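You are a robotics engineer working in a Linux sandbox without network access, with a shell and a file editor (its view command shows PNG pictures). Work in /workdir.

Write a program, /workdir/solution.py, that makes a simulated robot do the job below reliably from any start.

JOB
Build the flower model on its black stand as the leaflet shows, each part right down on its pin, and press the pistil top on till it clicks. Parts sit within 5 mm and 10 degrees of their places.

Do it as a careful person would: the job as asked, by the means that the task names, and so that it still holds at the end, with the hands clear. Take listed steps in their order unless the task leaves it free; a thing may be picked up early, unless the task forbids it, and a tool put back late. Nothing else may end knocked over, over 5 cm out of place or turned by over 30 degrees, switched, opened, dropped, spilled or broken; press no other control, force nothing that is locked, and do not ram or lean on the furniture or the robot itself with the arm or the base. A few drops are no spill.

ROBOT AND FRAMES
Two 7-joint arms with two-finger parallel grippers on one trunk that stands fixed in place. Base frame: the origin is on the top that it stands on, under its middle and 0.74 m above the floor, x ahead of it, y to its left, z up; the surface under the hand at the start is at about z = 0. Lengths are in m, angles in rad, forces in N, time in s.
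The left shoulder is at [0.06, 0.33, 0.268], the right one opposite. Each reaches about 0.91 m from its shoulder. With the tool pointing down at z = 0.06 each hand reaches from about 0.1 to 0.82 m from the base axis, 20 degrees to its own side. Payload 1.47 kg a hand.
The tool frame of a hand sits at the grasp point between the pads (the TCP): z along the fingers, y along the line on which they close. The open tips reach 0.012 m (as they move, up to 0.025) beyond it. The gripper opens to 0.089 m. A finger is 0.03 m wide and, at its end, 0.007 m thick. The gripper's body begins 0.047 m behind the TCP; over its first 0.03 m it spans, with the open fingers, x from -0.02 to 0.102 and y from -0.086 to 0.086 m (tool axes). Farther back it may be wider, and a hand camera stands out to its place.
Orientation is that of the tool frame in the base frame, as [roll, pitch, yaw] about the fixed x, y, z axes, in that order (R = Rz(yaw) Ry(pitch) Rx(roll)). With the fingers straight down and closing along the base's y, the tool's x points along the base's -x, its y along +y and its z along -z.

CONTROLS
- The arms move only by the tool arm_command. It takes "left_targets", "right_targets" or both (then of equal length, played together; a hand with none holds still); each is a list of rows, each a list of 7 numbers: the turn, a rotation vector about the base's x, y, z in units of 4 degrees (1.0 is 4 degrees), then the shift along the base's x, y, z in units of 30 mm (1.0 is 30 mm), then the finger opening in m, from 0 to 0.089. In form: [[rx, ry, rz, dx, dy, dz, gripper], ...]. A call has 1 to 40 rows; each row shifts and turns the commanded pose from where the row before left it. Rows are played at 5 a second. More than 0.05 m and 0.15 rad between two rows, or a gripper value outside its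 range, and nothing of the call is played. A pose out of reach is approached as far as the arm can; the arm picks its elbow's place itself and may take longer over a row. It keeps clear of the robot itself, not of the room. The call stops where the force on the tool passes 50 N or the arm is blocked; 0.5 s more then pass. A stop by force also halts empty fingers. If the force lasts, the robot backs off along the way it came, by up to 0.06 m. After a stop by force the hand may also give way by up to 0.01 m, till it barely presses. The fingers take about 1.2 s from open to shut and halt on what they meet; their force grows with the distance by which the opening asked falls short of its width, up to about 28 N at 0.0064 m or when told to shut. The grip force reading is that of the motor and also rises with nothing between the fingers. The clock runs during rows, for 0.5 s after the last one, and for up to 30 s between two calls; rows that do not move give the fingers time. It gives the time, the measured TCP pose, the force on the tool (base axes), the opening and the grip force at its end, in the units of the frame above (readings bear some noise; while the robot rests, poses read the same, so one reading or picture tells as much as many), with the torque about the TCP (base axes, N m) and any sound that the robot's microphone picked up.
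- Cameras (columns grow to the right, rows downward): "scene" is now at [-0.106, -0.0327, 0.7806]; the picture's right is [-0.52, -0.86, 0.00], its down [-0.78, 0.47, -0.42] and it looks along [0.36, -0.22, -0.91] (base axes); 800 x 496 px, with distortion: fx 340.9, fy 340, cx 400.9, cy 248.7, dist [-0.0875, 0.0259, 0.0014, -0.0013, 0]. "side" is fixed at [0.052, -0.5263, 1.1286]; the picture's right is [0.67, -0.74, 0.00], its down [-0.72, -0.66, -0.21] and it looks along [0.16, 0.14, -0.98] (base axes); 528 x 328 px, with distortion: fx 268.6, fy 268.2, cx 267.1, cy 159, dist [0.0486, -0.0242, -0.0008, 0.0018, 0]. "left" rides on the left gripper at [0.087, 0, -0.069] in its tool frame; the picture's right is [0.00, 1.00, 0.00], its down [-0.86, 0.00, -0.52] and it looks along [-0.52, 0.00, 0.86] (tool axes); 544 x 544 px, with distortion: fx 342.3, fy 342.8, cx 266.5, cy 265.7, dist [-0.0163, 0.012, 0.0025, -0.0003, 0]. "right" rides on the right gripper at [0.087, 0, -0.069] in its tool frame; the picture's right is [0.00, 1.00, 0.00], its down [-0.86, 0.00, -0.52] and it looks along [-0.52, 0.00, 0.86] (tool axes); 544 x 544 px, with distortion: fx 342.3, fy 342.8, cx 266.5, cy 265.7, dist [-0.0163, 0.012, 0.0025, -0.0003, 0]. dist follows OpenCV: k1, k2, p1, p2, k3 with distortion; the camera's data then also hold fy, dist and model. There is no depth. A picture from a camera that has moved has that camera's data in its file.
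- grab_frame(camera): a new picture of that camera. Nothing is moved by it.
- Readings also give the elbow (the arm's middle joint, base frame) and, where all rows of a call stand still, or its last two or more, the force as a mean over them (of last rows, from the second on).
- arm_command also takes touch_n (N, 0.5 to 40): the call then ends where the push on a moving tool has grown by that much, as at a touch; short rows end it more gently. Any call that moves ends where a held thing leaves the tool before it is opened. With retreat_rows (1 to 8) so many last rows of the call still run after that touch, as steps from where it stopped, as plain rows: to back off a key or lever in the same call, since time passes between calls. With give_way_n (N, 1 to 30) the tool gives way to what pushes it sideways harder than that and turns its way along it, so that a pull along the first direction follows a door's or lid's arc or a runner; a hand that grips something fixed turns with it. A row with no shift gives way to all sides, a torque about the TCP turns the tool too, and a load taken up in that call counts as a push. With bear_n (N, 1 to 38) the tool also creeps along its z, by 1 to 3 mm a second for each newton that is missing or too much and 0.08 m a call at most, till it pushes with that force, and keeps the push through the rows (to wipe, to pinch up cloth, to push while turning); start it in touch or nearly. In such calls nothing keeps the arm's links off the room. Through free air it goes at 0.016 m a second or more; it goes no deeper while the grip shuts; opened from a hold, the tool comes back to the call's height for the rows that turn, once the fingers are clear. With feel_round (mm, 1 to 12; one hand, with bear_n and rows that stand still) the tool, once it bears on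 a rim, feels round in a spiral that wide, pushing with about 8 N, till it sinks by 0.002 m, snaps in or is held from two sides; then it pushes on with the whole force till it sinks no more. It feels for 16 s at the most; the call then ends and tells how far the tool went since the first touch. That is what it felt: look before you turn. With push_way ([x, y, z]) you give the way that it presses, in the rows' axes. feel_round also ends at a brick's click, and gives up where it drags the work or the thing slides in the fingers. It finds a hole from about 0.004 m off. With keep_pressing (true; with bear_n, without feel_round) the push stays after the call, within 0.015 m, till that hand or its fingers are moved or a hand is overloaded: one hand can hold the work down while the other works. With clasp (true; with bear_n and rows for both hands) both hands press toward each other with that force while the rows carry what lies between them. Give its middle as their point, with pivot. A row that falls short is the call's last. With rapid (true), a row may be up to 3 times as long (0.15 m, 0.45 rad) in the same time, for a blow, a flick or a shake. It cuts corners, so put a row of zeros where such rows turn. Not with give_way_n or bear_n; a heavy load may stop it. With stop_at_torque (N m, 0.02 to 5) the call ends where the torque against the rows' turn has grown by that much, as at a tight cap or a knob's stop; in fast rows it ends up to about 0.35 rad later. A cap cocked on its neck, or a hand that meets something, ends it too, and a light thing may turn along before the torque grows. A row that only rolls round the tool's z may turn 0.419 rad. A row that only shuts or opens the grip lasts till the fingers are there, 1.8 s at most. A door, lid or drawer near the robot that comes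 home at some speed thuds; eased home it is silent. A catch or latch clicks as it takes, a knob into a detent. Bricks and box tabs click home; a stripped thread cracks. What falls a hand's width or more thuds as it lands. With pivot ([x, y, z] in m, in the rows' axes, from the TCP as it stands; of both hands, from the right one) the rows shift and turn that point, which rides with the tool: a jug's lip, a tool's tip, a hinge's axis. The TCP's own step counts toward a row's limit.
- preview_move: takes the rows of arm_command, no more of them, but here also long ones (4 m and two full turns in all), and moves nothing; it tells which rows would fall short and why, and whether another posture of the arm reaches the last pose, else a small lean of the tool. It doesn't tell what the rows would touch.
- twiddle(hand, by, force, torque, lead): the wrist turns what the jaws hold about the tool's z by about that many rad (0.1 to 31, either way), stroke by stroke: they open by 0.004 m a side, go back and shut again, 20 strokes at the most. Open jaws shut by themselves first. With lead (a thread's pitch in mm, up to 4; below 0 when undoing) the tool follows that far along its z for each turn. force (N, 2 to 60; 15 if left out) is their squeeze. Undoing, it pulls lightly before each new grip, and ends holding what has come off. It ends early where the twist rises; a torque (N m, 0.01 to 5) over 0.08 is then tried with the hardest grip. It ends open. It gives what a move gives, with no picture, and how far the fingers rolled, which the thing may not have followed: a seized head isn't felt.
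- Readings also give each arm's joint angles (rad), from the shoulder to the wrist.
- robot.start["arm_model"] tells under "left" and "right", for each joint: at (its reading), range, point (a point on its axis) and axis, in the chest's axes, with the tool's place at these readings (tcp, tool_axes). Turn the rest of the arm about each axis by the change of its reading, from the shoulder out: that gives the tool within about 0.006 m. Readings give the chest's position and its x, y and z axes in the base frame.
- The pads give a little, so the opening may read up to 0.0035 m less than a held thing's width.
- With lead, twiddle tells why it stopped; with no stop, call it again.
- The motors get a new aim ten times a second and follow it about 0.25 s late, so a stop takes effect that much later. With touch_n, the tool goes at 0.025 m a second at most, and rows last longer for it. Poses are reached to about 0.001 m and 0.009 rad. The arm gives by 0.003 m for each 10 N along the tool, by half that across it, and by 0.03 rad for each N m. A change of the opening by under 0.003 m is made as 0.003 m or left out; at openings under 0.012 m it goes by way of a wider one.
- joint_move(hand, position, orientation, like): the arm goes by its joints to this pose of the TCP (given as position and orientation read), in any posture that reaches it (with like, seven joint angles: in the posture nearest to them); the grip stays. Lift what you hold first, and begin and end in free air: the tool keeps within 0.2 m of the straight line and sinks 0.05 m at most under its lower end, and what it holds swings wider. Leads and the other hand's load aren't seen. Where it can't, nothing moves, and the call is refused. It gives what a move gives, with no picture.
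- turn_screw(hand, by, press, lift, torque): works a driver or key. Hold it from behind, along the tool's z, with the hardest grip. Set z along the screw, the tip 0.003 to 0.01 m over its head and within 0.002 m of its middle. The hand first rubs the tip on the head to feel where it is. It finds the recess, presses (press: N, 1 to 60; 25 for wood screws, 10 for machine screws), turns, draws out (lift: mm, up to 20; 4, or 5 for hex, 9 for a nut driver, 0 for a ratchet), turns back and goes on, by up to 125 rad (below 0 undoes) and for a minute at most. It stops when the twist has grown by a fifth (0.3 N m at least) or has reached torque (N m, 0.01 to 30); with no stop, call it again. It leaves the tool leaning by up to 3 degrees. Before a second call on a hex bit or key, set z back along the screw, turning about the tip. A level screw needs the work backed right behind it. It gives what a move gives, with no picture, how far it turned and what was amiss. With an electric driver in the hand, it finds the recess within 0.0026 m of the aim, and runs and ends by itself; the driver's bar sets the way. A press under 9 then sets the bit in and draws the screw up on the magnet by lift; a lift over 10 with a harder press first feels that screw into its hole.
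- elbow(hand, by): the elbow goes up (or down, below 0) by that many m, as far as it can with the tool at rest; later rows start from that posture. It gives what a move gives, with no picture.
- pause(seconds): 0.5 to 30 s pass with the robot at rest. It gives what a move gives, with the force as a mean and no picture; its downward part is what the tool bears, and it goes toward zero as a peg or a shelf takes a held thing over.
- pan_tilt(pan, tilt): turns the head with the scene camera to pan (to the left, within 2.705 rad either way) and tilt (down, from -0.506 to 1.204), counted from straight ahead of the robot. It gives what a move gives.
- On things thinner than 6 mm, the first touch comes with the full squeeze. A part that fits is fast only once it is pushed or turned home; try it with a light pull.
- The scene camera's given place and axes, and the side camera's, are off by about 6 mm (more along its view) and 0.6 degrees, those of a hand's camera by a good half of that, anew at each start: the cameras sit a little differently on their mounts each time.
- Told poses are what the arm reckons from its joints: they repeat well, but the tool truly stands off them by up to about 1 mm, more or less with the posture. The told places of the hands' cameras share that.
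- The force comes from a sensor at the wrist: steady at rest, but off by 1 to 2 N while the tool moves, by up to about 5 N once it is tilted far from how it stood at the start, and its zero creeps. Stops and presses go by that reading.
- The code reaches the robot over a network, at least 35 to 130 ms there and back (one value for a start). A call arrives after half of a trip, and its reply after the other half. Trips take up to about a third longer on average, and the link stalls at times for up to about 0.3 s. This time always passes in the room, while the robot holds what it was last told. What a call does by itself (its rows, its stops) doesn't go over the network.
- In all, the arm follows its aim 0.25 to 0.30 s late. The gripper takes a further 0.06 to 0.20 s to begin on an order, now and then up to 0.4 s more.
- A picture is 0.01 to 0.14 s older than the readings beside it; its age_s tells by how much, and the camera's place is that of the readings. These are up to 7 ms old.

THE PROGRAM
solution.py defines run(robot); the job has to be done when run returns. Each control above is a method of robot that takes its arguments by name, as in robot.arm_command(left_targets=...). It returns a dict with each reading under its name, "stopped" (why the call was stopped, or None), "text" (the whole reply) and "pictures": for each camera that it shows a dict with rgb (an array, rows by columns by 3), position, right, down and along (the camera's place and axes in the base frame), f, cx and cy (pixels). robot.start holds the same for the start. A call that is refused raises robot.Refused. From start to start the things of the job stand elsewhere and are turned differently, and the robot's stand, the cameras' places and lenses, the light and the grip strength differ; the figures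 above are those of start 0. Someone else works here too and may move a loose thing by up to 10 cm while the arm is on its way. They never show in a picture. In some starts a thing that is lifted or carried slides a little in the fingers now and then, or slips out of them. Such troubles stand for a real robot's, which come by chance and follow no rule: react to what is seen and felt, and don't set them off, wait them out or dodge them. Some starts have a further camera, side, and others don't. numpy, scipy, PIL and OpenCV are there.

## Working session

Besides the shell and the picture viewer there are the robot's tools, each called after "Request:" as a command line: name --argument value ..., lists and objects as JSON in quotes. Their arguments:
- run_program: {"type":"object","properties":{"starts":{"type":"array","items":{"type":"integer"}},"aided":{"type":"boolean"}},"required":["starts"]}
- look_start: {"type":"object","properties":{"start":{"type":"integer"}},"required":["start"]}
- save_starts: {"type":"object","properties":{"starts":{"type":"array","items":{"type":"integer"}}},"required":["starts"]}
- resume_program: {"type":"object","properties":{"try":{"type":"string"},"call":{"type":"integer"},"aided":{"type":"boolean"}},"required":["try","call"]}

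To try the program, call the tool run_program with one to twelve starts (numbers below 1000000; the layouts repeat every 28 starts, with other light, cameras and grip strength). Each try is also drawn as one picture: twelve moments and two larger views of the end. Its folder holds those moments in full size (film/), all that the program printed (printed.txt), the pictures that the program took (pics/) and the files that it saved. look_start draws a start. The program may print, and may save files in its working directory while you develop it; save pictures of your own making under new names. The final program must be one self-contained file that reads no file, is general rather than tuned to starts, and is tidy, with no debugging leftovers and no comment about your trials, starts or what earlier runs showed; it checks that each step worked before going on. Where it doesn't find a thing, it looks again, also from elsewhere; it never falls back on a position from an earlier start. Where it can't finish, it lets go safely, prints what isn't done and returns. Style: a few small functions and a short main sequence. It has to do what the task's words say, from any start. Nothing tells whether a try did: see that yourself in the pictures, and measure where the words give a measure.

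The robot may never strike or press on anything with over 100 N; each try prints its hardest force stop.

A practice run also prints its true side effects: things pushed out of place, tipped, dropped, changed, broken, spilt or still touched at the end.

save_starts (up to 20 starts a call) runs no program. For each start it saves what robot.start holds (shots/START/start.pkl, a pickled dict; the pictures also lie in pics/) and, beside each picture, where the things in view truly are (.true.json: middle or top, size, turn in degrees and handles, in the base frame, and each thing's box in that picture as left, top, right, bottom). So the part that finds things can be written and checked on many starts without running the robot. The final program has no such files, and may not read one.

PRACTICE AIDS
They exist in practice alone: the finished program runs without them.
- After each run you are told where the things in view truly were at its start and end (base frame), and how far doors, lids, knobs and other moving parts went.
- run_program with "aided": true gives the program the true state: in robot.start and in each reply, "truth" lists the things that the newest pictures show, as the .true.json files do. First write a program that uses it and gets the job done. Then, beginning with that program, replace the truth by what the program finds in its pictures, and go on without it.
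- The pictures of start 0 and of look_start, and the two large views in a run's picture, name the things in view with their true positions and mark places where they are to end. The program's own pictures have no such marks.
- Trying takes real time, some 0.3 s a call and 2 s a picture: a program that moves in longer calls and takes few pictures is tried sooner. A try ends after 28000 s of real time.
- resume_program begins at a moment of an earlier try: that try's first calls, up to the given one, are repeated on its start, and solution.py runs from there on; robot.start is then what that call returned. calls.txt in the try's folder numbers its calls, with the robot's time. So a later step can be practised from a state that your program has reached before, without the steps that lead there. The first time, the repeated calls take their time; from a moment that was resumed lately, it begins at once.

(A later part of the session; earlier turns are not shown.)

Request:
run_program --starts '[11,12,4]'

```text
start 11: the program ran to its end; ended at 947 s after 465 calls; force stops 0; side effects: none; picture: runs/015_start11/film.png
truly, at the start (base frame, m): flower model stand middle [0.337, -0.226, 0.058], turned 89.0 degrees; model leaf middle [0.291, 0.122, 0.029], turned 6.0 degrees; model leaf middle [0.179, -0.635, 0.009], turned 90.0 degrees; narrow sepal middle [0.42, -0.445, 0.02], turned -31.0 degrees; model petal middle [0.129, 0.136, 0.011], turned 177.0 degrees; stamen middle [0.323, -0.441, 0.042], turned -90.0 degrees; narrow sepal middle [0.435, -0.556, 0.02], turned 94.0 degrees; model petal middle [0.188, 0.027, 0.036], turned 6.0 degrees; stamen middle [0.323, -0.48, 0.042], turned -90.0 degrees; narrow sepal middle [0.35, -0.711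, 0.01], turned -4.0 degrees; model petal middle [0.197, -0.055, 0.036], turned 6.0 degrees; stamen middle [0.323, -0.519, 0.042], turned -90.0 degrees; narrow sepal middle [0.525, -0.534, 0.01], turned 86.0 degrees; model petal middle [0.303, 0.04, 0.036], turned 6.0 degrees; stamen middle [0.323, -0.558, 0.042], turned -90.0 degrees; narrow sepal middle [0.583, -0.658, 0.01], turned -95.0 degrees
truly, at the end (base frame, m): flower model stand middle [0.337, -0.226, 0.058], turned 89.0 degrees; model leaf middle [0.417, -0.126, 0.039], turned 51.0 degrees; model leaf middle [0.415, -0.328, 0.039], turned -53.0 degrees; narrow sepal middle [0.363, -0.311, 0.088], turned -73.0 degrees; model petal middle [0.129, 0.136, 0.011], turned 177.0 degrees; stamen middle [0.323, -0.441, 0.042], turned -90.0 degrees; narrow sepal middle [0.426, -0.227, 0.088], turned -1.0 degrees; model petal middle [0.188, 0.027, 0.036], turned 6.0 degrees; stamen middle [0.323, -0.48, 0.042], turned -90.0 degrees; narrow sepal middle [0.35, -0.711, 0.01], turned -4.0 degrees; model petal middle [0.197, -0.055, 0.036], turned 6.0 degrees; stamen middle [0.323, -0.519, 0.042], turned -90.0 degrees; narrow sepal middle [0.462, 0.195, 0.01], turned 0.0 degrees; model petal middle [0.303, 0.04, 0.036], turned 6.0 degrees; stamen middle [0.323, -0.558, 0.042], turned -90.0 degrees; narrow sepal middle [0.583, -0.658, 0.01], turned -95.0 degrees
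the sepal can't get there as it is held
the sepal can't get there as it is held
the sepal can't get there as it is held
the sepal can't get there as it is held
the sepal can't get there as it is held
the sepal can't get there as it is held
the sepal can't get there as it is held
the sepal can't get there as it is held
the sepal can't get there as it is held
the sepal can't get there as it is held
the sepal can't get there as it is held
the sepal can't get there as it is held
Not done: 3 of the sepal parts.
Not done: 1 of the cup parts.
Not done: 1 of the core parts.
Not done: 1 of the pistil parts.
Not done: 5 of the stamen parts.
Not done: 5 of the petal parts.

start 12: the program ran to its end; ended at 1060 s after 577 calls; force stops 0; side effects: none; picture: runs/015_start12/film.png
truly, at the start (base frame, m): flower model stand middle [0.318, 0.051, 0.058], turned -178.0 degrees; model leaf middle [0.367, 0.478, 0.029], turned -5.0 degrees; model leaf middle [0.241, -0.328, 0.009], turned 110.0 degrees; narrow sepal middle [0.271, -0.228, 0.02], turned 29.0 degrees; model petal middle [0.254, 0.489, 0.036], turned -5.0 degrees; stamen middle [0.331, -0.111, 0.042], turned -89.0 degrees; narrow sepal middle [0.418, -0.164, 0.027], turned 1.0 degrees; model petal middle [0.246, 0.406, 0.036], turned -5.0 degrees; stamen middle [0.332, -0.15, 0.042], turned -89.0 degrees; narrow sepal middle [0.377, -0.32, 0.014], turned 88.0 degrees; model petal middle [0.184, 0.274, 0.011], turned -169.0 degrees; stamen middle [0.333, -0.189, 0.042], turned -89.0 degrees; narrow sepal middle [0.42, -0.248, 0.02], turned -82.0 degrees; model petal middle [0.361, 0.395, 0.036], turned -5.0 degrees; stamen middle [0.334, -0.228, 0.042], turned -89.0 degrees; narrow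 sepal middle [0.093, -0.027, 0.01], turned -141.0 degrees
truly, at the end (base frame, m): flower model stand middle [0.317, 0.05, 0.058], turned -178.0 degrees; model leaf middle [0.416, 0.133, 0.039], turned 40.0 degrees; model leaf middle [0.214, 0.126, 0.039], turned 144.0 degrees; narrow sepal middle [0.232, 0.075, 0.088], turned 164.0 degrees; model petal middle [0.254, 0.488, 0.036], turned -5.0 degrees; stamen middle [0.331, -0.111, 0.042], turned -89.0 degrees; narrow sepal middle [0.268, -0.024, 0.088], turned -124.0 degrees; model petal middle [0.246, 0.406, 0.036], turned -5.0 degrees; stamen middle [0.332, -0.15, 0.042], turned -89.0 degrees; narrow sepal middle [0.372, -0.02, 0.088], turned -52.0 degrees; model petal middle [0.184, 0.274, 0.011], turned -169.0 degrees; stamen middle [0.333, -0.189, 0.042], turned -89.0 degrees; narrow sepal middle [0.314, 0.14, 0.088], turned 92.0 degrees; model petal middle [0.361, 0.395, 0.036], turned -5.0 degrees; stamen middle [0.334, -0.228, 0.042], turned -89.0 degrees; narrow sepal middle [0.401, 0.081, 0.088], turned 20.0 degrees
the right arm refused a move: it found no way there; nothing moved
the sepal can't get there as it is held
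the sepal can't get there as it is held
the sepal can't get there as it is held
something is in the way of the sepal
the sepal can't get there as it is held
the right arm refused a move: it found no way there; nothing moved
the right arm refused a move: it found no way there; nothing moved
the right arm refused a move: it found no way there; nothing moved
the right arm refused a move: it found no way there; nothing moved
the right arm refused a move: it found no way there; nothing moved
the right arm refused a move: it found no way there; nothing moved
Not done: 1 of the pistil parts.
Not done: 5 of the stamen parts.
Not done: 5 of the petal parts.

start 4: the program ran to its end; ended at 458 s after 205 calls; force stops 0; side effects: none; picture: runs/015_start4/film.png
truly, at the start (base frame, m): flower model stand middle [0.343, -0.042, 0.058], turned -107.0 degrees; model leaf middle [0.439, 0.409, 0.014], turned 114.0 degrees; model leaf middle [0.263, -0.505, 0.009], turned -29.0 degrees; narrow sepal middle [0.437, -0.231, 0.013], turned 153.0 degrees; model petal middle [0.288, 0.357, 0.036], turned -5.0 degrees; stamen middle [0.323, -0.241, 0.042], turned -90.0 degrees; narrow sepal middle [0.42, -0.487, 0.01], turned 154.0 degrees; model petal middle [0.281, 0.274, 0.036], turned -5.0 degrees; stamen middle [0.323, -0.28, 0.042], turned -90.0 degrees; narrow sepal middle [0.147, -0.03, 0.01], turned 68.0 degrees; model petal middle [0.274, 0.191, 0.036], turned -5.0 degrees; stamen middle [0.323, -0.319, 0.042], turned -90.0 degrees; narrow sepal middle [0.243, -0.251, 0.02], turned -124.0 degrees; model petal middle [0.395, 0.264, 0.036], turned -5.0 degrees; stamen middle [0.323, -0.358, 0.042], turned -90.0 degrees; narrow sepal middle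 [0.504, -0.314, 0.01], turned 63.0 degrees
truly, at the end (base frame, m): flower model stand middle [0.343, -0.042, 0.058], turned -107.0 degrees; model leaf middle [0.238, -0.116, 0.039], turned -145.0 degrees; model leaf middle [0.1, 0.159, 0.009], turned 180.0 degrees; narrow sepal middle [0.437, -0.231, 0.013], turned 153.0 degrees; model petal middle [0.288, 0.357, 0.036], turned -5.0 degrees; stamen middle [0.323, -0.241, 0.042], turned -90.0 degrees; narrow sepal middle [0.42, -0.487, 0.01], turned 154.0 degrees; model petal middle [0.281, 0.274, 0.036], turned -5.0 degrees; stamen middle [0.323, -0.28, 0.042], turned -90.0 degrees; narrow sepal middle [0.147, -0.03, 0.01], turned 68.0 degrees; model petal middle [0.274, 0.191, 0.036], turned -5.0 degrees; stamen middle [0.323, -0.319, 0.042], turned -90.0 degrees; narrow sepal middle [0.243, -0.251, 0.02], turned -124.0 degrees; model petal middle [0.395, 0.264, 0.036], turned -5.0 degrees; stamen middle [0.323, -0.358, 0.042], turned -90.0 degrees; narrow sepal middle [0.504, -0.314, 0.01], turned 63.0 degrees
a leaf has been moved
a leaf has been moved
a leaf has been moved
a leaf has been moved
a leaf has been moved
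no free way for the left arm
no free way for the left arm
no free way for the left arm
no free way for the left arm
no free way for the left arm
no free way for the left arm
no free way for the left arm
Not done: 1 of the leaf parts.
Not done: 5 of the sepal parts.
Not done: 1 of the cup parts.
Not done: 1 of the core parts.
Not done: 1 of the pistil parts.
Not done: 5 of the stamen parts.
Not done: 5 of the petal parts.
```

```bash
cd /workdir && cut -c1-190 runs/015_start12/log.txt | head -170
```

```text
  41   53 survey [317.  50.  0.4][-0.1 -0.2 -88.3] [('pet', np.float64(0.73)), ('pet', np.float64(0.71)), ('pet', np.float64(0.7)), ('pet', np.float64(0.69)), ('pet', np.float64(0.69)), ('st
  41   53 leaf direct [0.37, 0.48, 0.03] l w45+11 tip[39, 0, 24] lean 1/0 to [0.38, 0.11]
  45   90   inspect leaf 2 0.71 moved [0.4 0.3 0.2] tilt 2
  45   90   plan l w45+11 tip[39, 0, 24] lean 2/0 to [0.38, 0.11]
  49   97   before 0.65 [-0.1 -0.2 0.2][-0.1 0.1 0.1] v49
  52  102   grip 45.3 open 45.5 F[-0.2 -0.1  0.4] 
  55  107   held 0.56 [0.2 -0.1 -0.7][-0.1 -0.8 0.1] open 45.5 v55
  57  113   held 0.55 [0.4 0.2 -0.3][0.1 -0. -0.2] open 45.5 v57
  59  117   held 0.59 [0.4 0.2 -0.6][0.7 -0.4 0.1] open 45.5 v59
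  59  117   stand 0.45 [-0.4 0.1 -0.4][-0.1 0.  0. ]
  63  125   STOP arm_command stopped in row 6 (left hand): the force on the tool changed by as much as was asked; the commanded pose now lies on the row's line, as far along as the tool got
  63  125   slid 0.9 off [0.4 0.3] open 45.5 F[0.  0.5 0.1] stop
  64  125   stand 0.37 [-0.1 0.3 -0.3][-0.  0. -0.1]
  64  125   on pin 0.58 [0.1 0.2 1.4][-0.6 0.4 -0.1] v64
  68  130   stand 0.51 [-0.2 -0.5 0. ][-0.1 -0.  0. ]
  68  130   on pin 0.64 [-0.1 0.3 1.5][-0.3 1.2 -0.2] v67
  68  130 leaf detour [0.24, -0.33, 0.01] r w12+6 tip[-5, 0, 12] lean 43/6 to [0.52, -0.15]
  74  146   inspect leaf 2 0.66 moved [0.5 0.4 1.2] tilt 48
  74  146   plan r w12+6 tip[-5, 0, 12] lean 44/6 to [0.53, -0.12]
  79  158   before 0.5 [0. -0.2 0.3][-0.  0.1 -0.1] v79
  82  164   grip 12.3 open 12.5 F[0.  0.1 0.5] 
  85  168   held 0.71 [-0.6 -0.5 1.3][-0.8 2.4 0.2] open 12.5 v85
  86  168   held 0.71 [-0.1 -0.  0. ][-0.1 0.  0.1] open 12.5 v86
  89  173   held 0.64 [-1.8 -0.  0.7][0.1 0.6 0.1] open 12.5 v89
  91  181   STOP arm_command stopped in row 13 (right hand): the force on the tool changed by as much as was asked; the commanded pose now lies on the row's line, as far along as the tool go
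  91  181   down [-0.8 -0.4 1.6][0.2 0.2 -0.1] open 12.5 F[-0.5  0.   0.8] stop
  94  186 TROUBLE the right arm refused a move: it found no way there; nothing moved
  94  186 leaf direct [0.56, -0.15, 0.01] r w45+11 tip[45, 0, 24] lean 18/0 to [0.25, 0.1]
  99  194   inspect leaf 2 0.66 moved [ 2.4 -0.5 -1.9] tilt 17
  99  194   plan r w45+11 tip[45, 0, 24] lean 17/0 to [0.25, 0.1]
 106  210   before 0.52 [0.3 0.3 0.1][0.1 0.1 -0.1] v106
 109  215   grip 45.3 open 45.5 F[ 0.  -0.3  0.4] 
 112  219   held 0.6 [-0.  0.1 0.5][1.5 -0.1 1.2] open 45.5 v112
 115  227   held 0.58 [0. -0.2 0. ][-0.4 -0.1 -0.1] open 45.5 v115
 117  232   held 0.6 [0.2 -0. -0. ][-0.2 0.1 0. ] open 45.5 v117
 117  232   stand 0.56 [-0.4 0.5 -0.5][-0.  0.  0.2]
 121  240   STOP arm_command stopped in row 7 (right hand): the force on the tool changed by as much as was asked; the commanded pose now lies on the row's line, as far along as the tool got
 121  240   slid 1.7 off [0.5 0.3] open 45.5 F[ 0.  -0.3  0.5] stop
 122  240   stand 0.49 [-0.  0.2 -0.5][-0.  0.  0.1]
 122  240   on pin 0.62 [-0.1 -0.  1.9][0.4 0.4 -0.3] v122
 126  245   stand 0.58 [0.2 -0.2 -0.1][-0. -0.  0.2]
 126  245   on pin 0.65 [-0. -0.2 2. ][0.6 1.5 -0.6] v125
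 126  245 sepal direct [0.42, -0.16, 0.03] l w25+11 tip[11, 0, 6] lean 0/0 to [0.37, 0.07]
 135  260   inspect sepal 2 0.76 moved [-0.4  0.   0.4] tilt 0
 135  260   plan l w12+11 tip[-7, 0, 9] lean 0/0 to [0.37, 0.07]
 139  269   before 0.77 [0.1 0. -0.2][-0.1 -0.4 -0.1] v139
 142  274   grip 12.3 open 12.5 F[0.  0.2 0.1] 
 145  278   held 0.61 [-1.5 0.3 2.4][0.5 1.3 -0.1] open 12.5 v145
 146  278   held 0.58 [-0.1 0.  0. ][0.4 0. 0. ] open 12.5 v146
 148  281   held 0.7 [1.  0.1 -0.7][-0.2 -1. -0.4] open 12.5 v148
 150  290   STOP arm_command stopped in row 13 (left hand): the force on the tool changed by as much as was asked; the commanded pose now lies on the row's line, as far along as the tool got
 150  290   down [0. -0.  1.3][0.3 -0.2 -0.2] open 12.5 F[-0.4 -0.1  0. ] stop
 153  295 TROUBLE the sepal can't get there as it is held
 153  295 sepal direct [0.09, -0.03, 0.01] r w12+11 tip[-4, 0, 11] lean 20/36 to [0.37, 0.07]
 163  314   inspect sepal 2 0.72 moved [ 0.8 -0.4  1.9] tilt 16
 163  314   plan l w12+11 tip[-4, 0, 11] lean 20/36 to [0.37, 0.07]
 171  332   before 0.66 [0. -0.2 -0.2][0.2 -0.  0.2] v171
 174  338   grip 12.3 open 13.2 F[-0.8  0.1 -0.4] 
 177  342   held 0.7 [-1.7 -0.3 0.4][-0.7 0.1 -0.8] open 13.2 v177
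 180  348   held 0.7 [-0.1 -0.3 -0.4][-1.  0.9 0.5] open 13.5 v180
 182  353   held 0.63 [0.6 -0. -0. ][-0.1 -0.1 -0.3] open 13.5 v182
 182  353   stand 0.39 [0.1 0.2 0.5][-0.1 0. -0.3]
 184  358   STOP arm_command stopped in row 13 (left hand): the force on the tool changed by as much as was asked; the commanded pose now lies on the row's line, as far along as the tool got
 184  358   slid 10.9 off [-0.4 -0.6] open 13.5 F[0.2 1.2 0.5] stop
 186  359   held 0.64 [0.1 -0.1 -0. ][0.  0. -0.6] open 13.5 v186
 186  359   stand 0.39 [0.1 -0.4 0.3][-0.1 0.  0. ]
 190  367   STOP arm_command stopped in row 8 (left hand): the force on the tool changed by as much as was asked; the commanded pose now lies on the row's line, as far along as the tool got
 190  367   slid 0.5 off [-0.3 -0.4] open 13.2 F[0.6 1.6 1.5] stop
 191  367   stand 0.37 [-0.1 0.2 0.3][0. -0.  0.1]
 191  367   on pin 0.46 [-0.2 0.  0.2][0.5 0.9 1. ] v191
 195  373   stand 0.42 [-0.1 -0.2 0.2][-0. -0. -0.1]
 195  373   on pin 0.68 [0.1 -0.2 0.1][0.2 0.2 0.1] v194
 195  373 sepal direct [0.27, -0.23, 0.02] l w12+11 tip[-7, 0, 9] lean 17/0 to [0.32, 0.11]
 203  384   inspect sepal 2 0.65 moved [-0.7  0.2  0.1] tilt 16
 203  384   plan l w12+11 tip[-7, 0, 9] lean 16/0 to [0.32, 0.11]
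 207  394   before 0.66 [-0.  0.  0.1][-0.3 -0. -0.1] v207
 210  399   grip 12.3 open 12.7 F[-1.2 -0.1  1.3] 
 213  403   held 0.56 [-1.7 0.4 1.9][0.8 1.3 -0.1] open 12.7 v213
 214  403   held 0.6 [-0.5 0.  0.4][-0.3 0.2 -0. ] open 12.7 v214
 218  411   held 0.56 [0.1 0.2 -0.4][2.5 -0.1 1.4] open 12.7 v218
 220  419   STOP arm_command stopped in row 11 (left hand): the force on the tool changed by as much as was asked; the commanded pose now lies on the row's line, as far along as the tool got
 220  419   down [-0.7 -0.2 2.1][0.1 -0.2 0.3] open 12.7 F[-0.4  0.3  0.3] stop
 223  424 TROUBLE the sepal can't get there as it is held
 223  424 sepal direct [0.42, -0.25, 0.02] r w25+11 tip[11, 0, 14] lean 16/0 to [0.32, 0.11]
 229  441   inspect sepal 2 0.8 moved [ 0.9 -0.2  0.3] tilt 16
 229  441   plan r w25+11 tip[11, 0, 12] lean 16/0 to [0.32, 0.11]
 233  449   before 0.81 [-0.1 0.  0.2][-0.2 0. -0.1] v233
 236  454   grip 24.9 open 24.5 F[0.2 0.  0.4] 
 239  459   held 0.68 [0.3 -0.4 0.3][-0.8 1. -0.3] open 24.5 v239
 241  464   held 0.69 [0.2 0. -0.8][-0.3 -0.7 -0.3] open 24.5 v241
 243  468   held 0.71 [-0. -0.3 0. ][-0.7 0.1 0.2] open 24.5 v243
 243  468   stand 0.59 [0.5 0.8 -0.5][-0. -0.2 0.1]
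 247  476   STOP arm_command stopped in row 8 (right hand): the force on the tool changed by as much as was asked; the commanded pose now lies on the row's line, as far along as the tool got
 247  476   slid 0.9 off [0.  0.6] open 24.5 F[0.4 0.6 0.2] stop
 248  476   stand 0.52 [-0.4 -0.3 -0.5][-0.1 -0.1 0. ]
 248  476   on pin 0.7 [-0.2 -0.6 1.4][-0.6 0.9 0. ] v248
 252  482   stand 0.62 [0.3 0.1 -0.3][-0. -0.2 -0. ]
 252  482   on pin 0.77 [0.1 -0.4 1. ][-0.4 0.7 0.1] v251
 252  482 sepal direct [0.56, -0.15, 0.01] r w12+11 tip[-7, 0, 9] lean 16/0 to [0.28, -0.0]
 257  492   inspect sepal 2 0.71 moved [ 1.3  0.6 -1.8] tilt 16
 257  492   plan r w12+11 tip[-7, 0, 9] lean 16/0 to [0.28, -0.0]
 262  506   before 0.73 [0.2 0.1 -0. ][0.5 -0.1 0.2] v262
 265  511   grip 12.3 open 12.7 F[-0.1  0.   0.2] 
 268  515   held 0.64 [1. 0. 0.4][-0. -0.2 0.1] open 12.7 v268
 270  519   held 0.65 [-0.1 -0.1 -0.2][-0.2 -0.2 -0.3] open 12.5 v270
 272  523   held 0.65 [-0.3 0.3 0.3][0.6 -0.2 -0.1] open 12.5 v272
 272  523   stand 0.63 [-0. -0.5 -0.7][0. 0.1 0. ]
 276  531   STOP arm_command stopped in row 5 (right hand): the force on the tool changed by as much as was asked; the commanded pose now lies on the row's line, as far along as the tool got
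 276  531   slid 1.3 off [0.5 0. ] open 12.5 F[-0.2  0.3  0.6] stop
 277  531   stand 0.54 [0.  0. -0.7][-0.  0.1 0. ]
 277  531   on pin 0.7 [0. 0.4 0.9][0.4 0.1 0.4] v277
 281  536   stand 0.6 [-0.1 -0.1 -0.5][0.1 0.1 -0. ]
 281  536   on pin 0.73 [-0.1 0.4 1.3][-0.3 1.  0.2] v280
 281  536 sepal direct [0.38, -0.32, 0.01] r w12+11 tip[-13, 0, 9] lean 7/0 to [0.35, 0.0]
 286  545   inspect sepal 2 0.84 moved [-0.4  0.1 -0.5] tilt 7
 286  545   plan r w12+11 tip[-7, 0, 12] lean 7/0 to [0.35, 0.0]
 290  556   before 0.71 [0.  0.1 -0.1][0.2 -0.3 -0. ] v290
 293  561   grip 12.3 open 12.7 F[-0.1 -0.2  0.1] 
 296  566   held 0.61 [1.3 -0.1 -0.1][-0.2 -0.5 -0. ] open 12.7 v296
 298  570   held 0.6 [-0.8 0.3 0.3][0.7 -0.3 0. ] open 12.7 v298
 300  574   held 0.58 [-0.  0.  0.2][0.1 0.2 -0. ] open 12.7 v300
 300  574   stand 0.6 [-0.  0.1 -0.3][-0.2 0.1 0. ]
 304  582   STOP arm_command stopped in row 5 (right hand): the force on the tool changed by as much as was asked; the commanded pose now lies on the row's line, as far along as the tool got
 304  582   slid 1.5 off [0.2 0.5] open 12.7 F[-0.2  0.   0.5] stop
 305  582   stand 0.53 [-0.1 0.3 -0.5][-0.  0.1 0. ]
 305  582   on pin 0.65 [-0.1 0.2 1.2][-0.2 -0.2 -0.4] v305
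 309  587   stand 0.64 [0. -0.4 -0.2][-0.2 0.2 -0.1]
 309  587   on pin 0.75 [-0.1 -0.  0.9][-0.3 0.2 0.1] v308
 309  587 sepal direct [0.54, 0.49, 0.01] l w12+11 tip[-10, 0, 9] lean 16/0 to [0.26, 0.07]
 316  604   inspect sepal 2 0.7 moved [ 1.7 -1.6 -2.5] tilt 15
 316  604   plan l w12+11 tip[-7, 0, 9] lean 15/0 to [0.26, 0.07]
 320  612   before 0.73 [-0.1 0.3 -0.4][0.5 -0.2 0. ] v320
 323  617   grip 12.3 open 12.7 F[-0.6 -0.3  0. ] 
 326  621   held 0.61 [-1.9 0.1 2.5][-0.2 2.4 -1.5] open 12.7 v326
 327  621   held 0.65 [-0.2 -0.1 0.2][1.7 -0.1 2.8] open 12.7 v327
 332  632   held 0.58 [1.  0.5 -0.6][0.5 -0.3 -0.8] open 12.5 v332
 334  640   STOP arm_command stopped in row 13 (left hand): the force on the tool changed by as much as was asked; the commanded pose now lies on the row's line, as far along as the tool got
 334  640   down [-0.6 -0.  1.4][-0. -0. -0.3] open 12.5 F[ 0.1 -0.1  0. ] stop
 337  645 TROUBLE the sepal can't get there as it is held
 337  645 sepal direct [0.56, -0.15, 0.01] r w12+11 tip[-7, 0, 9] lean 16/0 to [0.26, 0.07]
 347  661   inspect sepal 2 0.75 moved [ 1.6  0.8 -2. ] tilt 17
 347  661   plan r w12+11 tip[-7, 0, 9] lean 17/0 to [0.26, 0.07]
 353  672   before 0.76 [0.1 0.1 -0.3][0. -0.6 -0.1] v353
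 356  678   grip 12.3 open 12.7 F[0.1 0.  0.3] 
 359  682   held 0.62 [0.4 -0.1 0.1][-0.4 0.1 -0.1] open 12.7 v359
 361  685   held 0.58 [-0.4 0.2 -0.5][0.8 3.2 0.1] open 12.7 v361
 363  689   held 0.65 [1.5 -0.1 -1.9][0.1 1.7 -0.9] open 12.7 v363
 363  689   stand 0.57 [-0.2 0.1 -0.2][0.1 -0.1 0. ]
 365  694   STOP arm_command stopped in row 13 (right hand): the force on the tool changed by as much as was asked; the commanded pose now lies on the row's line, as far along as the tool go
 365  694   slid 11.8 off [-1.3  0.5] open 12.7 F[-1.1  0.5  0.5] stop
 367  695   held 0.65 [0.4 -0.2 -0.4][-0.3 0.2 -1.2] open 12.7 v367
 367  695   stand 0.58 [-0.  0.1 -0.1][0.1 -0.1 -0. ]
 370  700   STOP arm_command stopped in row 3 (right hand): the force on the tool changed by as much as was asked; the commanded pose now lies on the row's line, as far along as the tool got
 370  700   slid 10.0 off [-1.5  0.7] open 12.7 F[-3.2  1.3 -0.7] stop
 372  701   held 0.67 [0.1 -0. -0.1][-0.2 0.1 -0.1] open 12.7 v372
 372  701   stand 0.59 [-0.1 0. -0.2][0.1 -0.1 0. ]
 376  709   STOP arm_command stopped in row 5 (right hand): the force on the tool changed by as much as was asked; the commanded pose now lies on the row's line, as far along as the tool got
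 376  709   slid 2.5 off [-0.5  0.3] open 12.7 F[-0.3  0.9  0.6] stop
 377  709   stand 0.48 [-0.1 -0.4 -0.3][0. 0.1 0. ]
 377  709   on pin 0.54 [0.3 -0.4 3.9][-0.5 0.4 -0. ] v377
 378  710   STOP arm_command stopped in row 1 (right hand): the force on the tool changed by as much as was asked; the commanded pose now lies on the row's line, as far along as the tool got
 381  714   held 0.55 [-0.9 0.2 0.1][0.9 2.9 0.6] open 12.7 v381
 383  719   held 0.56 [-0.8 -0.1 0.9][-0.5 -1.6 -0.4] open 12.7 v383
 385  727   down [-0.1 0.4 0.7][-0. -0.2 -0.2] open 12.7 F[-0.7 -0.1  2.7] 
 388  732 TROUBLE something is in the way of the sepal
 388  732 sepal direct [0.56, -0.15, 0.01] r w12+11 tip[-7, 0, 9] lean 16/0 to [0.26, 0.07]
 393  739   inspect sepal 2 0.81 moved [ 1.2 -0.5 -1.7] tilt 15
 393  739   plan r w12+11 tip[-7, 0, 9] lean 15/0 to [0.26, 0.07]
 397  747   before 0.77 [0. 0. 0.2][-0.2 -0.1 -0.2] v397
 400  752   grip 12.3 open 12.7 F[-0.1  0.   0.3] 
```

```bash
cd /workdir && grep -v "STOP arm_command.*changed by" runs/015_start12/log.txt | cut -c1-150 | awk '$1>420' | head -70; grep -v "STOP arm_command.*changed by" runs/015_start4/log.txt | cut -c1-150 | awk '$1>100' | head -24;  grep -v "STOP arm_command.*changed by" runs/015_start11/log.txt | cut -c1-150 | grep -B7 -A1 TROUBLE | head -24; tail -1 runs/015_start*/log.txt
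```

```text
 423  800   grip 12.3 open 12.5 F[ 0.  -0.2  0.3] 
 426  804   held 0.65 [0.2 0.1 0. ][0.5 -0.6 0.6] open 12.5 v426
 428  810   held 0.53 [-0.6 -0.2 0.6][-0.1 2.8 -0.1] open 12.5 v428
 430  814   held 0.53 [-0.1 -0.1 0.1][-0. -0. -0.4] open 12.5 v430
 430  814   stand 0.6 [0.4 0.1 -0.3][0.1 -0.1 0.2]
 434  821   slid 1.7 off [ 0.4 -0.1] open 12.5 F[ 1.1 -0.5  0.9] stop
 435  821   stand 0.48 [0. -0.3 -0.4][0.  0.1 -0. ]
 435  821   on pin 0.5 [0.2 -0.1 0.5][0.7 1.4 0.1] v435
 439  827   stand 0.63 [0.1 0.2 -0.2][0.2 -0.1 0.1]
 439  827   on pin 0.69 [-0.1 -0.1 1. ][0.2 0.5 -0.1] v438
 439  827 cup direct [0.13, 0.05, 0.01] r w33+11 tip[-4, 0, 8] lean 12/12 to [0.32, 0.05]
 446  839   inspect cup 2 0.91 moved [ 0.1  0.2 -0.1] tilt 0
 446  839   plan l w33+11 tip[4, 0, 8] lean 12/12 to [0.32, 0.05]
 454  858   before 0.52 [0.1 -0.1 0.2][-0. -0.3 0.7] v454
 457  864   grip 33.0 open 32.8 F[-0.4 -0.7  0.2] 
 460  868   held 0.51 [2.1 -0. -1.3][-0.2 -0.6 -0.2] open 32.8 v460
 462  870   held 0.63 [-1.2 0.  0.9][0.4 0.9 -0.1] open 32.8 v462
 464  874   held 0.61 [-0.4 0.  0.2][-0.1 0.3 -0.3] open 32.8 v464
 464  874   stand 0.52 [-0. -0.5 0.4][-0.  0. -0.1]
 468  883   slid 0.9 off [-0.2 -0.3] open 32.8 F[-0.1 -0.1  0.9] stop
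 469  883   stand 0.5 [-0.1 -0.1 -0. ][-0.1 -0.1 -0. ]
 469  883   on pin 0.63 [-0.  0.1 1.1][0. -0.3 -0.3] v469
 473  889   stand 0.5 [0.1 0.1 0.3][-0.  0. -0.1]
 473  889   on pin 0.76 [0.2 0.1 0.5][0. -0.2 -0.1] v472
 473  889 core direct [0.37, -0.21, 0.02] r w20+11 tip[0, 0, 14] lean 0/0 to [0.32, 0.05]
 480  906   inspect core 2 0.69 moved [-0.1  0.2 -0.2] tilt 0
 480  906   plan r w20+11 tip[0, 0, 14] lean 0/0 to [0.32, 0.05]
 484  914   before 0.54 [0.4 0. 0.1][0.2 -0.7 0.3] v484
 487  920   grip 19.8 open 20.5 F[ 0.  -0.2  0.6] 
 490  924   held 0.59 [2.1 -0.4 -2.5][-1.  2. -0.1] open 20.5 v490
 492  930   held 0.6 [0.4 -0.6 -0.5][-1.6 0.4 -0.2] open 20.5 v492
 494  934   held 0.65 [-0.3 0.1 0.2][0.1 -0.  0.2] open 20.5 v494
 494  934   stand 0.62 [0.1 0.9 0.4][0.1 -0.  0.1]
 496  938   slid 29.9 off [-0.1  0.5] open 20.5 F[-0.7  0.5  0.7] stop
 498  939   held 0.65 [-0.  0.1 0. ][0.3 0. 0.2] open 20.5 v498
 498  939   stand 0.64 [0. -0.1 0.5][0.1 -0.  0. ]
 500  944   slid 29.4 off [-0.1  0.7] open 20.5 F[-0.4  0.4  0.9] stop
 502  945   held 0.65 [0. -0. -0.][-0.  0.1 0.1] open 20.5 v502
 502  945   stand 0.64 [0.1 -0.1 0.3][0.1 -0.  0. ]
 505  952   slid 9.2 off [-0.3  0.3] open 20.5 F[ 0.1  1.9 -0.9] stop
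 507  954   held 0.65 [0.2 -0. -0. ][-0.1 -0.4 -0.1] open 20.5 v507
 507  954   stand 0.63 [0. 0.3 0.4][0.1 -0. -0.1]
 509  958   slid 30.6 off [ 0.3 -0.2] open 20.5 F[-0.1 -0.1  0.4] stop
 511  959   held 0.65 [-0. 0. -0.][0.1 0.1 -0.1] open 20.5 v511
 511  959   stand 0.63 [0.2 -0.1 0.5][0. -0.  0.1]
 513  964   slid 30.4 off [0.3 0.1] open 20.5 F[-0.1 -0.3  0.7] stop
 515  965   held 0.66 [0.1 -0. -0. ][-0. -0.1 -0. ] open 20.5 v515
 515  965   stand 0.64 [-0.2 -0.  0.5][0.1 -0. -0.1]
 517  969   slid 30.5 off [ 0.  -0.2] open 20.5 F[-0.1  0.   0.6] stop
 519  970   held 0.65 [-0.  0.1 0. ][0.2 0. -0. ] open 20.5 v519
 519  970   stand 0.64 [-0.1 0.  0.4][0.1 -0.  0. ]
 523  980   slid -1.3 off [ 0.6 -0.3] open 20.5 F[ 1.2 -0.7  0.5] 
 524  980   stand 0.6 [-0.3 -0.1 0.4][0.1 -0.1 -0. ]
 524  980   on pin 0.48 [-0.1 -0.1 1.3][-0.5 -0.4 -0.6] v524
 528  986   stand 0.63 [0.1 -0.1 0.1][0.1 -0.1 0.1]
 528  986   on pin 0.55 [-0. -0.1 0.5][-0.  2.6 -0.4] v527
 528  986 pistil direct [0.15, -0.23, 0.01] r w19+11 tip[-2, 0, 59] lean 25/72 to [0.32, 0.05]
 535  994   inspect pistil 2 0.68 moved [ 0.3 -0.6 -0.8] tilt 97
 535  994   plan r w19+11 tip[-1, 0, 56] lean 25/72 to [0.32, 0.05]
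 538 1000 TROUBLE the right arm refused a move: it found no way there; nothing moved
 538 1000 pistil direct [0.15, -0.23, 0.01] r w19+11 tip[-1, 0, 56] lean 25/72 to [0.32, 0.05]
 542 1007   inspect pistil 2 0.7 moved [-0.4  0.2  0.5] tilt 97
 542 1007   plan r w19+11 tip[-1, 0, 56] lean 25/72 to [0.32, 0.05]
 542 1007 TROUBLE the right arm refused a move: it found no way there; nothing moved
 542 1007 pistil direct [0.15, -0.23, 0.01] r w19+11 tip[-1, 0, 56] lean 25/72 to [0.32, 0.05]
 546 1013   inspect pistil 2 0.73 moved [-0.  -0.4  0.5] tilt 97
 546 1013   plan r w19+11 tip[-2, 0, 59] lean 25/72 to [0.32, 0.05]
 547 1017 TROUBLE the right arm refused a move: it found no way there; nothing moved
 547 1017 pistil direct [0.15, -0.23, 0.01] r w19+11 tip[2, 0, 59] lean 25/72 to [0.32, 0.05]
 554 1027   inspect pistil 2 0.71 moved [0.1 0.4 0.1] tilt 97
 102  215 TROUBLE a leaf has been moved
 102  215 leaf detour [0.56, -0.44, 0.01] r w12+6 tip[-5, 0, 12] lean 46/6 to [0.14, 0.16]
 107  227   inspect leaf 2 0.64 moved [ 0.1 -0.1  0.4] tilt 50
 107  227   plan r w12+6 tip[-5, 0, 12] lean 46/6 to [0.14, 0.16]
 111  239   before 0.16 [0. 0. 0.1][0.1 -0.  0. ] v111
 113  241 TROUBLE a leaf has been moved
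 113  241 leaf detour [0.56, -0.44, 0.01] r w12+6 tip[-5, 0, 12] lean 46/6 to [0.14, 0.16]
 118  254   inspect leaf 2 0.63 moved [-0.  -0.1 -0.2] tilt 50
 118  254   plan r w12+6 tip[-5, 0, 12] lean 46/6 to [0.14, 0.16]
 122  265   before 0.15 [0. -0.  0.1][0.1 0. 0. ] v122
 124  267 TROUBLE a leaf has been moved
 124  267 leaf detour [0.56, -0.44, 0.01] r w12+6 tip[-5, 0, 12] lean 46/6 to [0.14, 0.16]
 129  280   inspect leaf 2 0.62 moved [-0.1 -0.2 -0.1] tilt 50
 129  280   plan r w12+6 tip[-5, 0, 12] lean 46/6 to [0.14, 0.16]
 133  292   before 0.11 [0. -0. -0.][0.1 -0.1 0. ] v133
 135  294 TROUBLE a leaf has been moved
 135  294 leaf detour [0.56, -0.44, 0.01] r w12+6 tip[-5, 0, 12] lean 46/6 to [0.14, 0.16]
 140  306   inspect leaf 2 0.63 moved [-0.   0.1  0. ] tilt 50
 140  306   plan r w12+6 tip[-5, 0, 12] lean 46/6 to [0.14, 0.16]
 144  318   before 0.13 [0. -0.1 0.1][0.1 0.1 0.1] v144
 146  320 TROUBLE a leaf has been moved
 146  320 leaf detour [0.56, -0.44, 0.01] r w12+6 tip[-5, 0, 12] lean 46/6 to [0.14, 0.16]
 151  332   inspect leaf 2 0.65 moved [-0.1 -0.   0.1] tilt 50
 151  332   plan r w12+6 tip[-5, 0, 12] lean 46/6 to [0.14, 0.16]
 184  344   plan r w12+11 tip[-10, 0, 9] lean 16/0 to [0.29, -0.19]
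 190  358   before 0.69 [0.1 -0.2 -0.2][0.5 0.2 0.2] v190
 193  364   grip 12.3 open 12.5 F[-0.3  0.4  0.3] 
 196  368   held 0.61 [-0.6 -0.5 0.4][-0.6 -0.1 0.1] open 12.5 v196
 197  368   held 0.6 [-0.9 -0.  0.9][0.1 0.5 -0.1] open 12.5 v197
 200  376   held 0.6 [-1.2 0.6 1.2][0.1 0.6 -0.5] open 12.5 v200
 202  384   down [-0.5 -0.8 2.5][-0.1 -0.1 -0.1] open 12.5 F[0.1 0.1 1.3] stop
 205  389 TROUBLE the sepal can't get there as it is held
 205  389 sepal direct [0.46, 0.07, 0.01] r w12+11 tip[-7, 0, 9] lean 16/0 to [0.29, -0.19]
--
 211  405   plan l w12+11 tip[-7, 0, 9] lean 17/0 to [0.29, -0.19]
 219  422   before 0.65 [-0.1 -0.1 -0.1][-0.2 -0.  0.1] v219
 222  427   grip 12.3 open 12.5 F[-0.2 -0.3  0.1] 
 225  432   held 0.58 [-0.9 -0.1 2.2][0.8 0.5 0.8] open 12.5 v225
 226  432   held 0.57 [-0.4 0.1 0.3][0.2 0.2 0.3] open 12.5 v226
 228  435   held 0.55 [-0.2 -0.1 0.2][-0.9 -0.1 -0.9] open 12.5 v228
 230  443   down [-1.  0.2 2.3][-0. -0.2 0.2] open 12.5 F[0. 0. 0.] stop
 233  448 TROUBLE the sepal can't get there as it is held
 233  448 sepal direct [0.46, 0.19, 0.01] l w12+11 tip[-7, 0, 9] lean 16/0 to [0.29, -0.19]
--
 238  460   plan l w12+11 tip[-7, 0, 9] lean 15/0 to [0.29, -0.19]
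 242  469   before 0.79 [-0.2 -0.3 0.7][-0.5 0.7 0.2] v242
 245  474   grip 12.3 open 12.5 F[-0.2 -0.2 -0.1] 
 248  478   held 0.6 [-1.2 -0.3 2. ][0.4 1.3 0.3] open 12.5 v248tail: option used in invalid context -- 1
```

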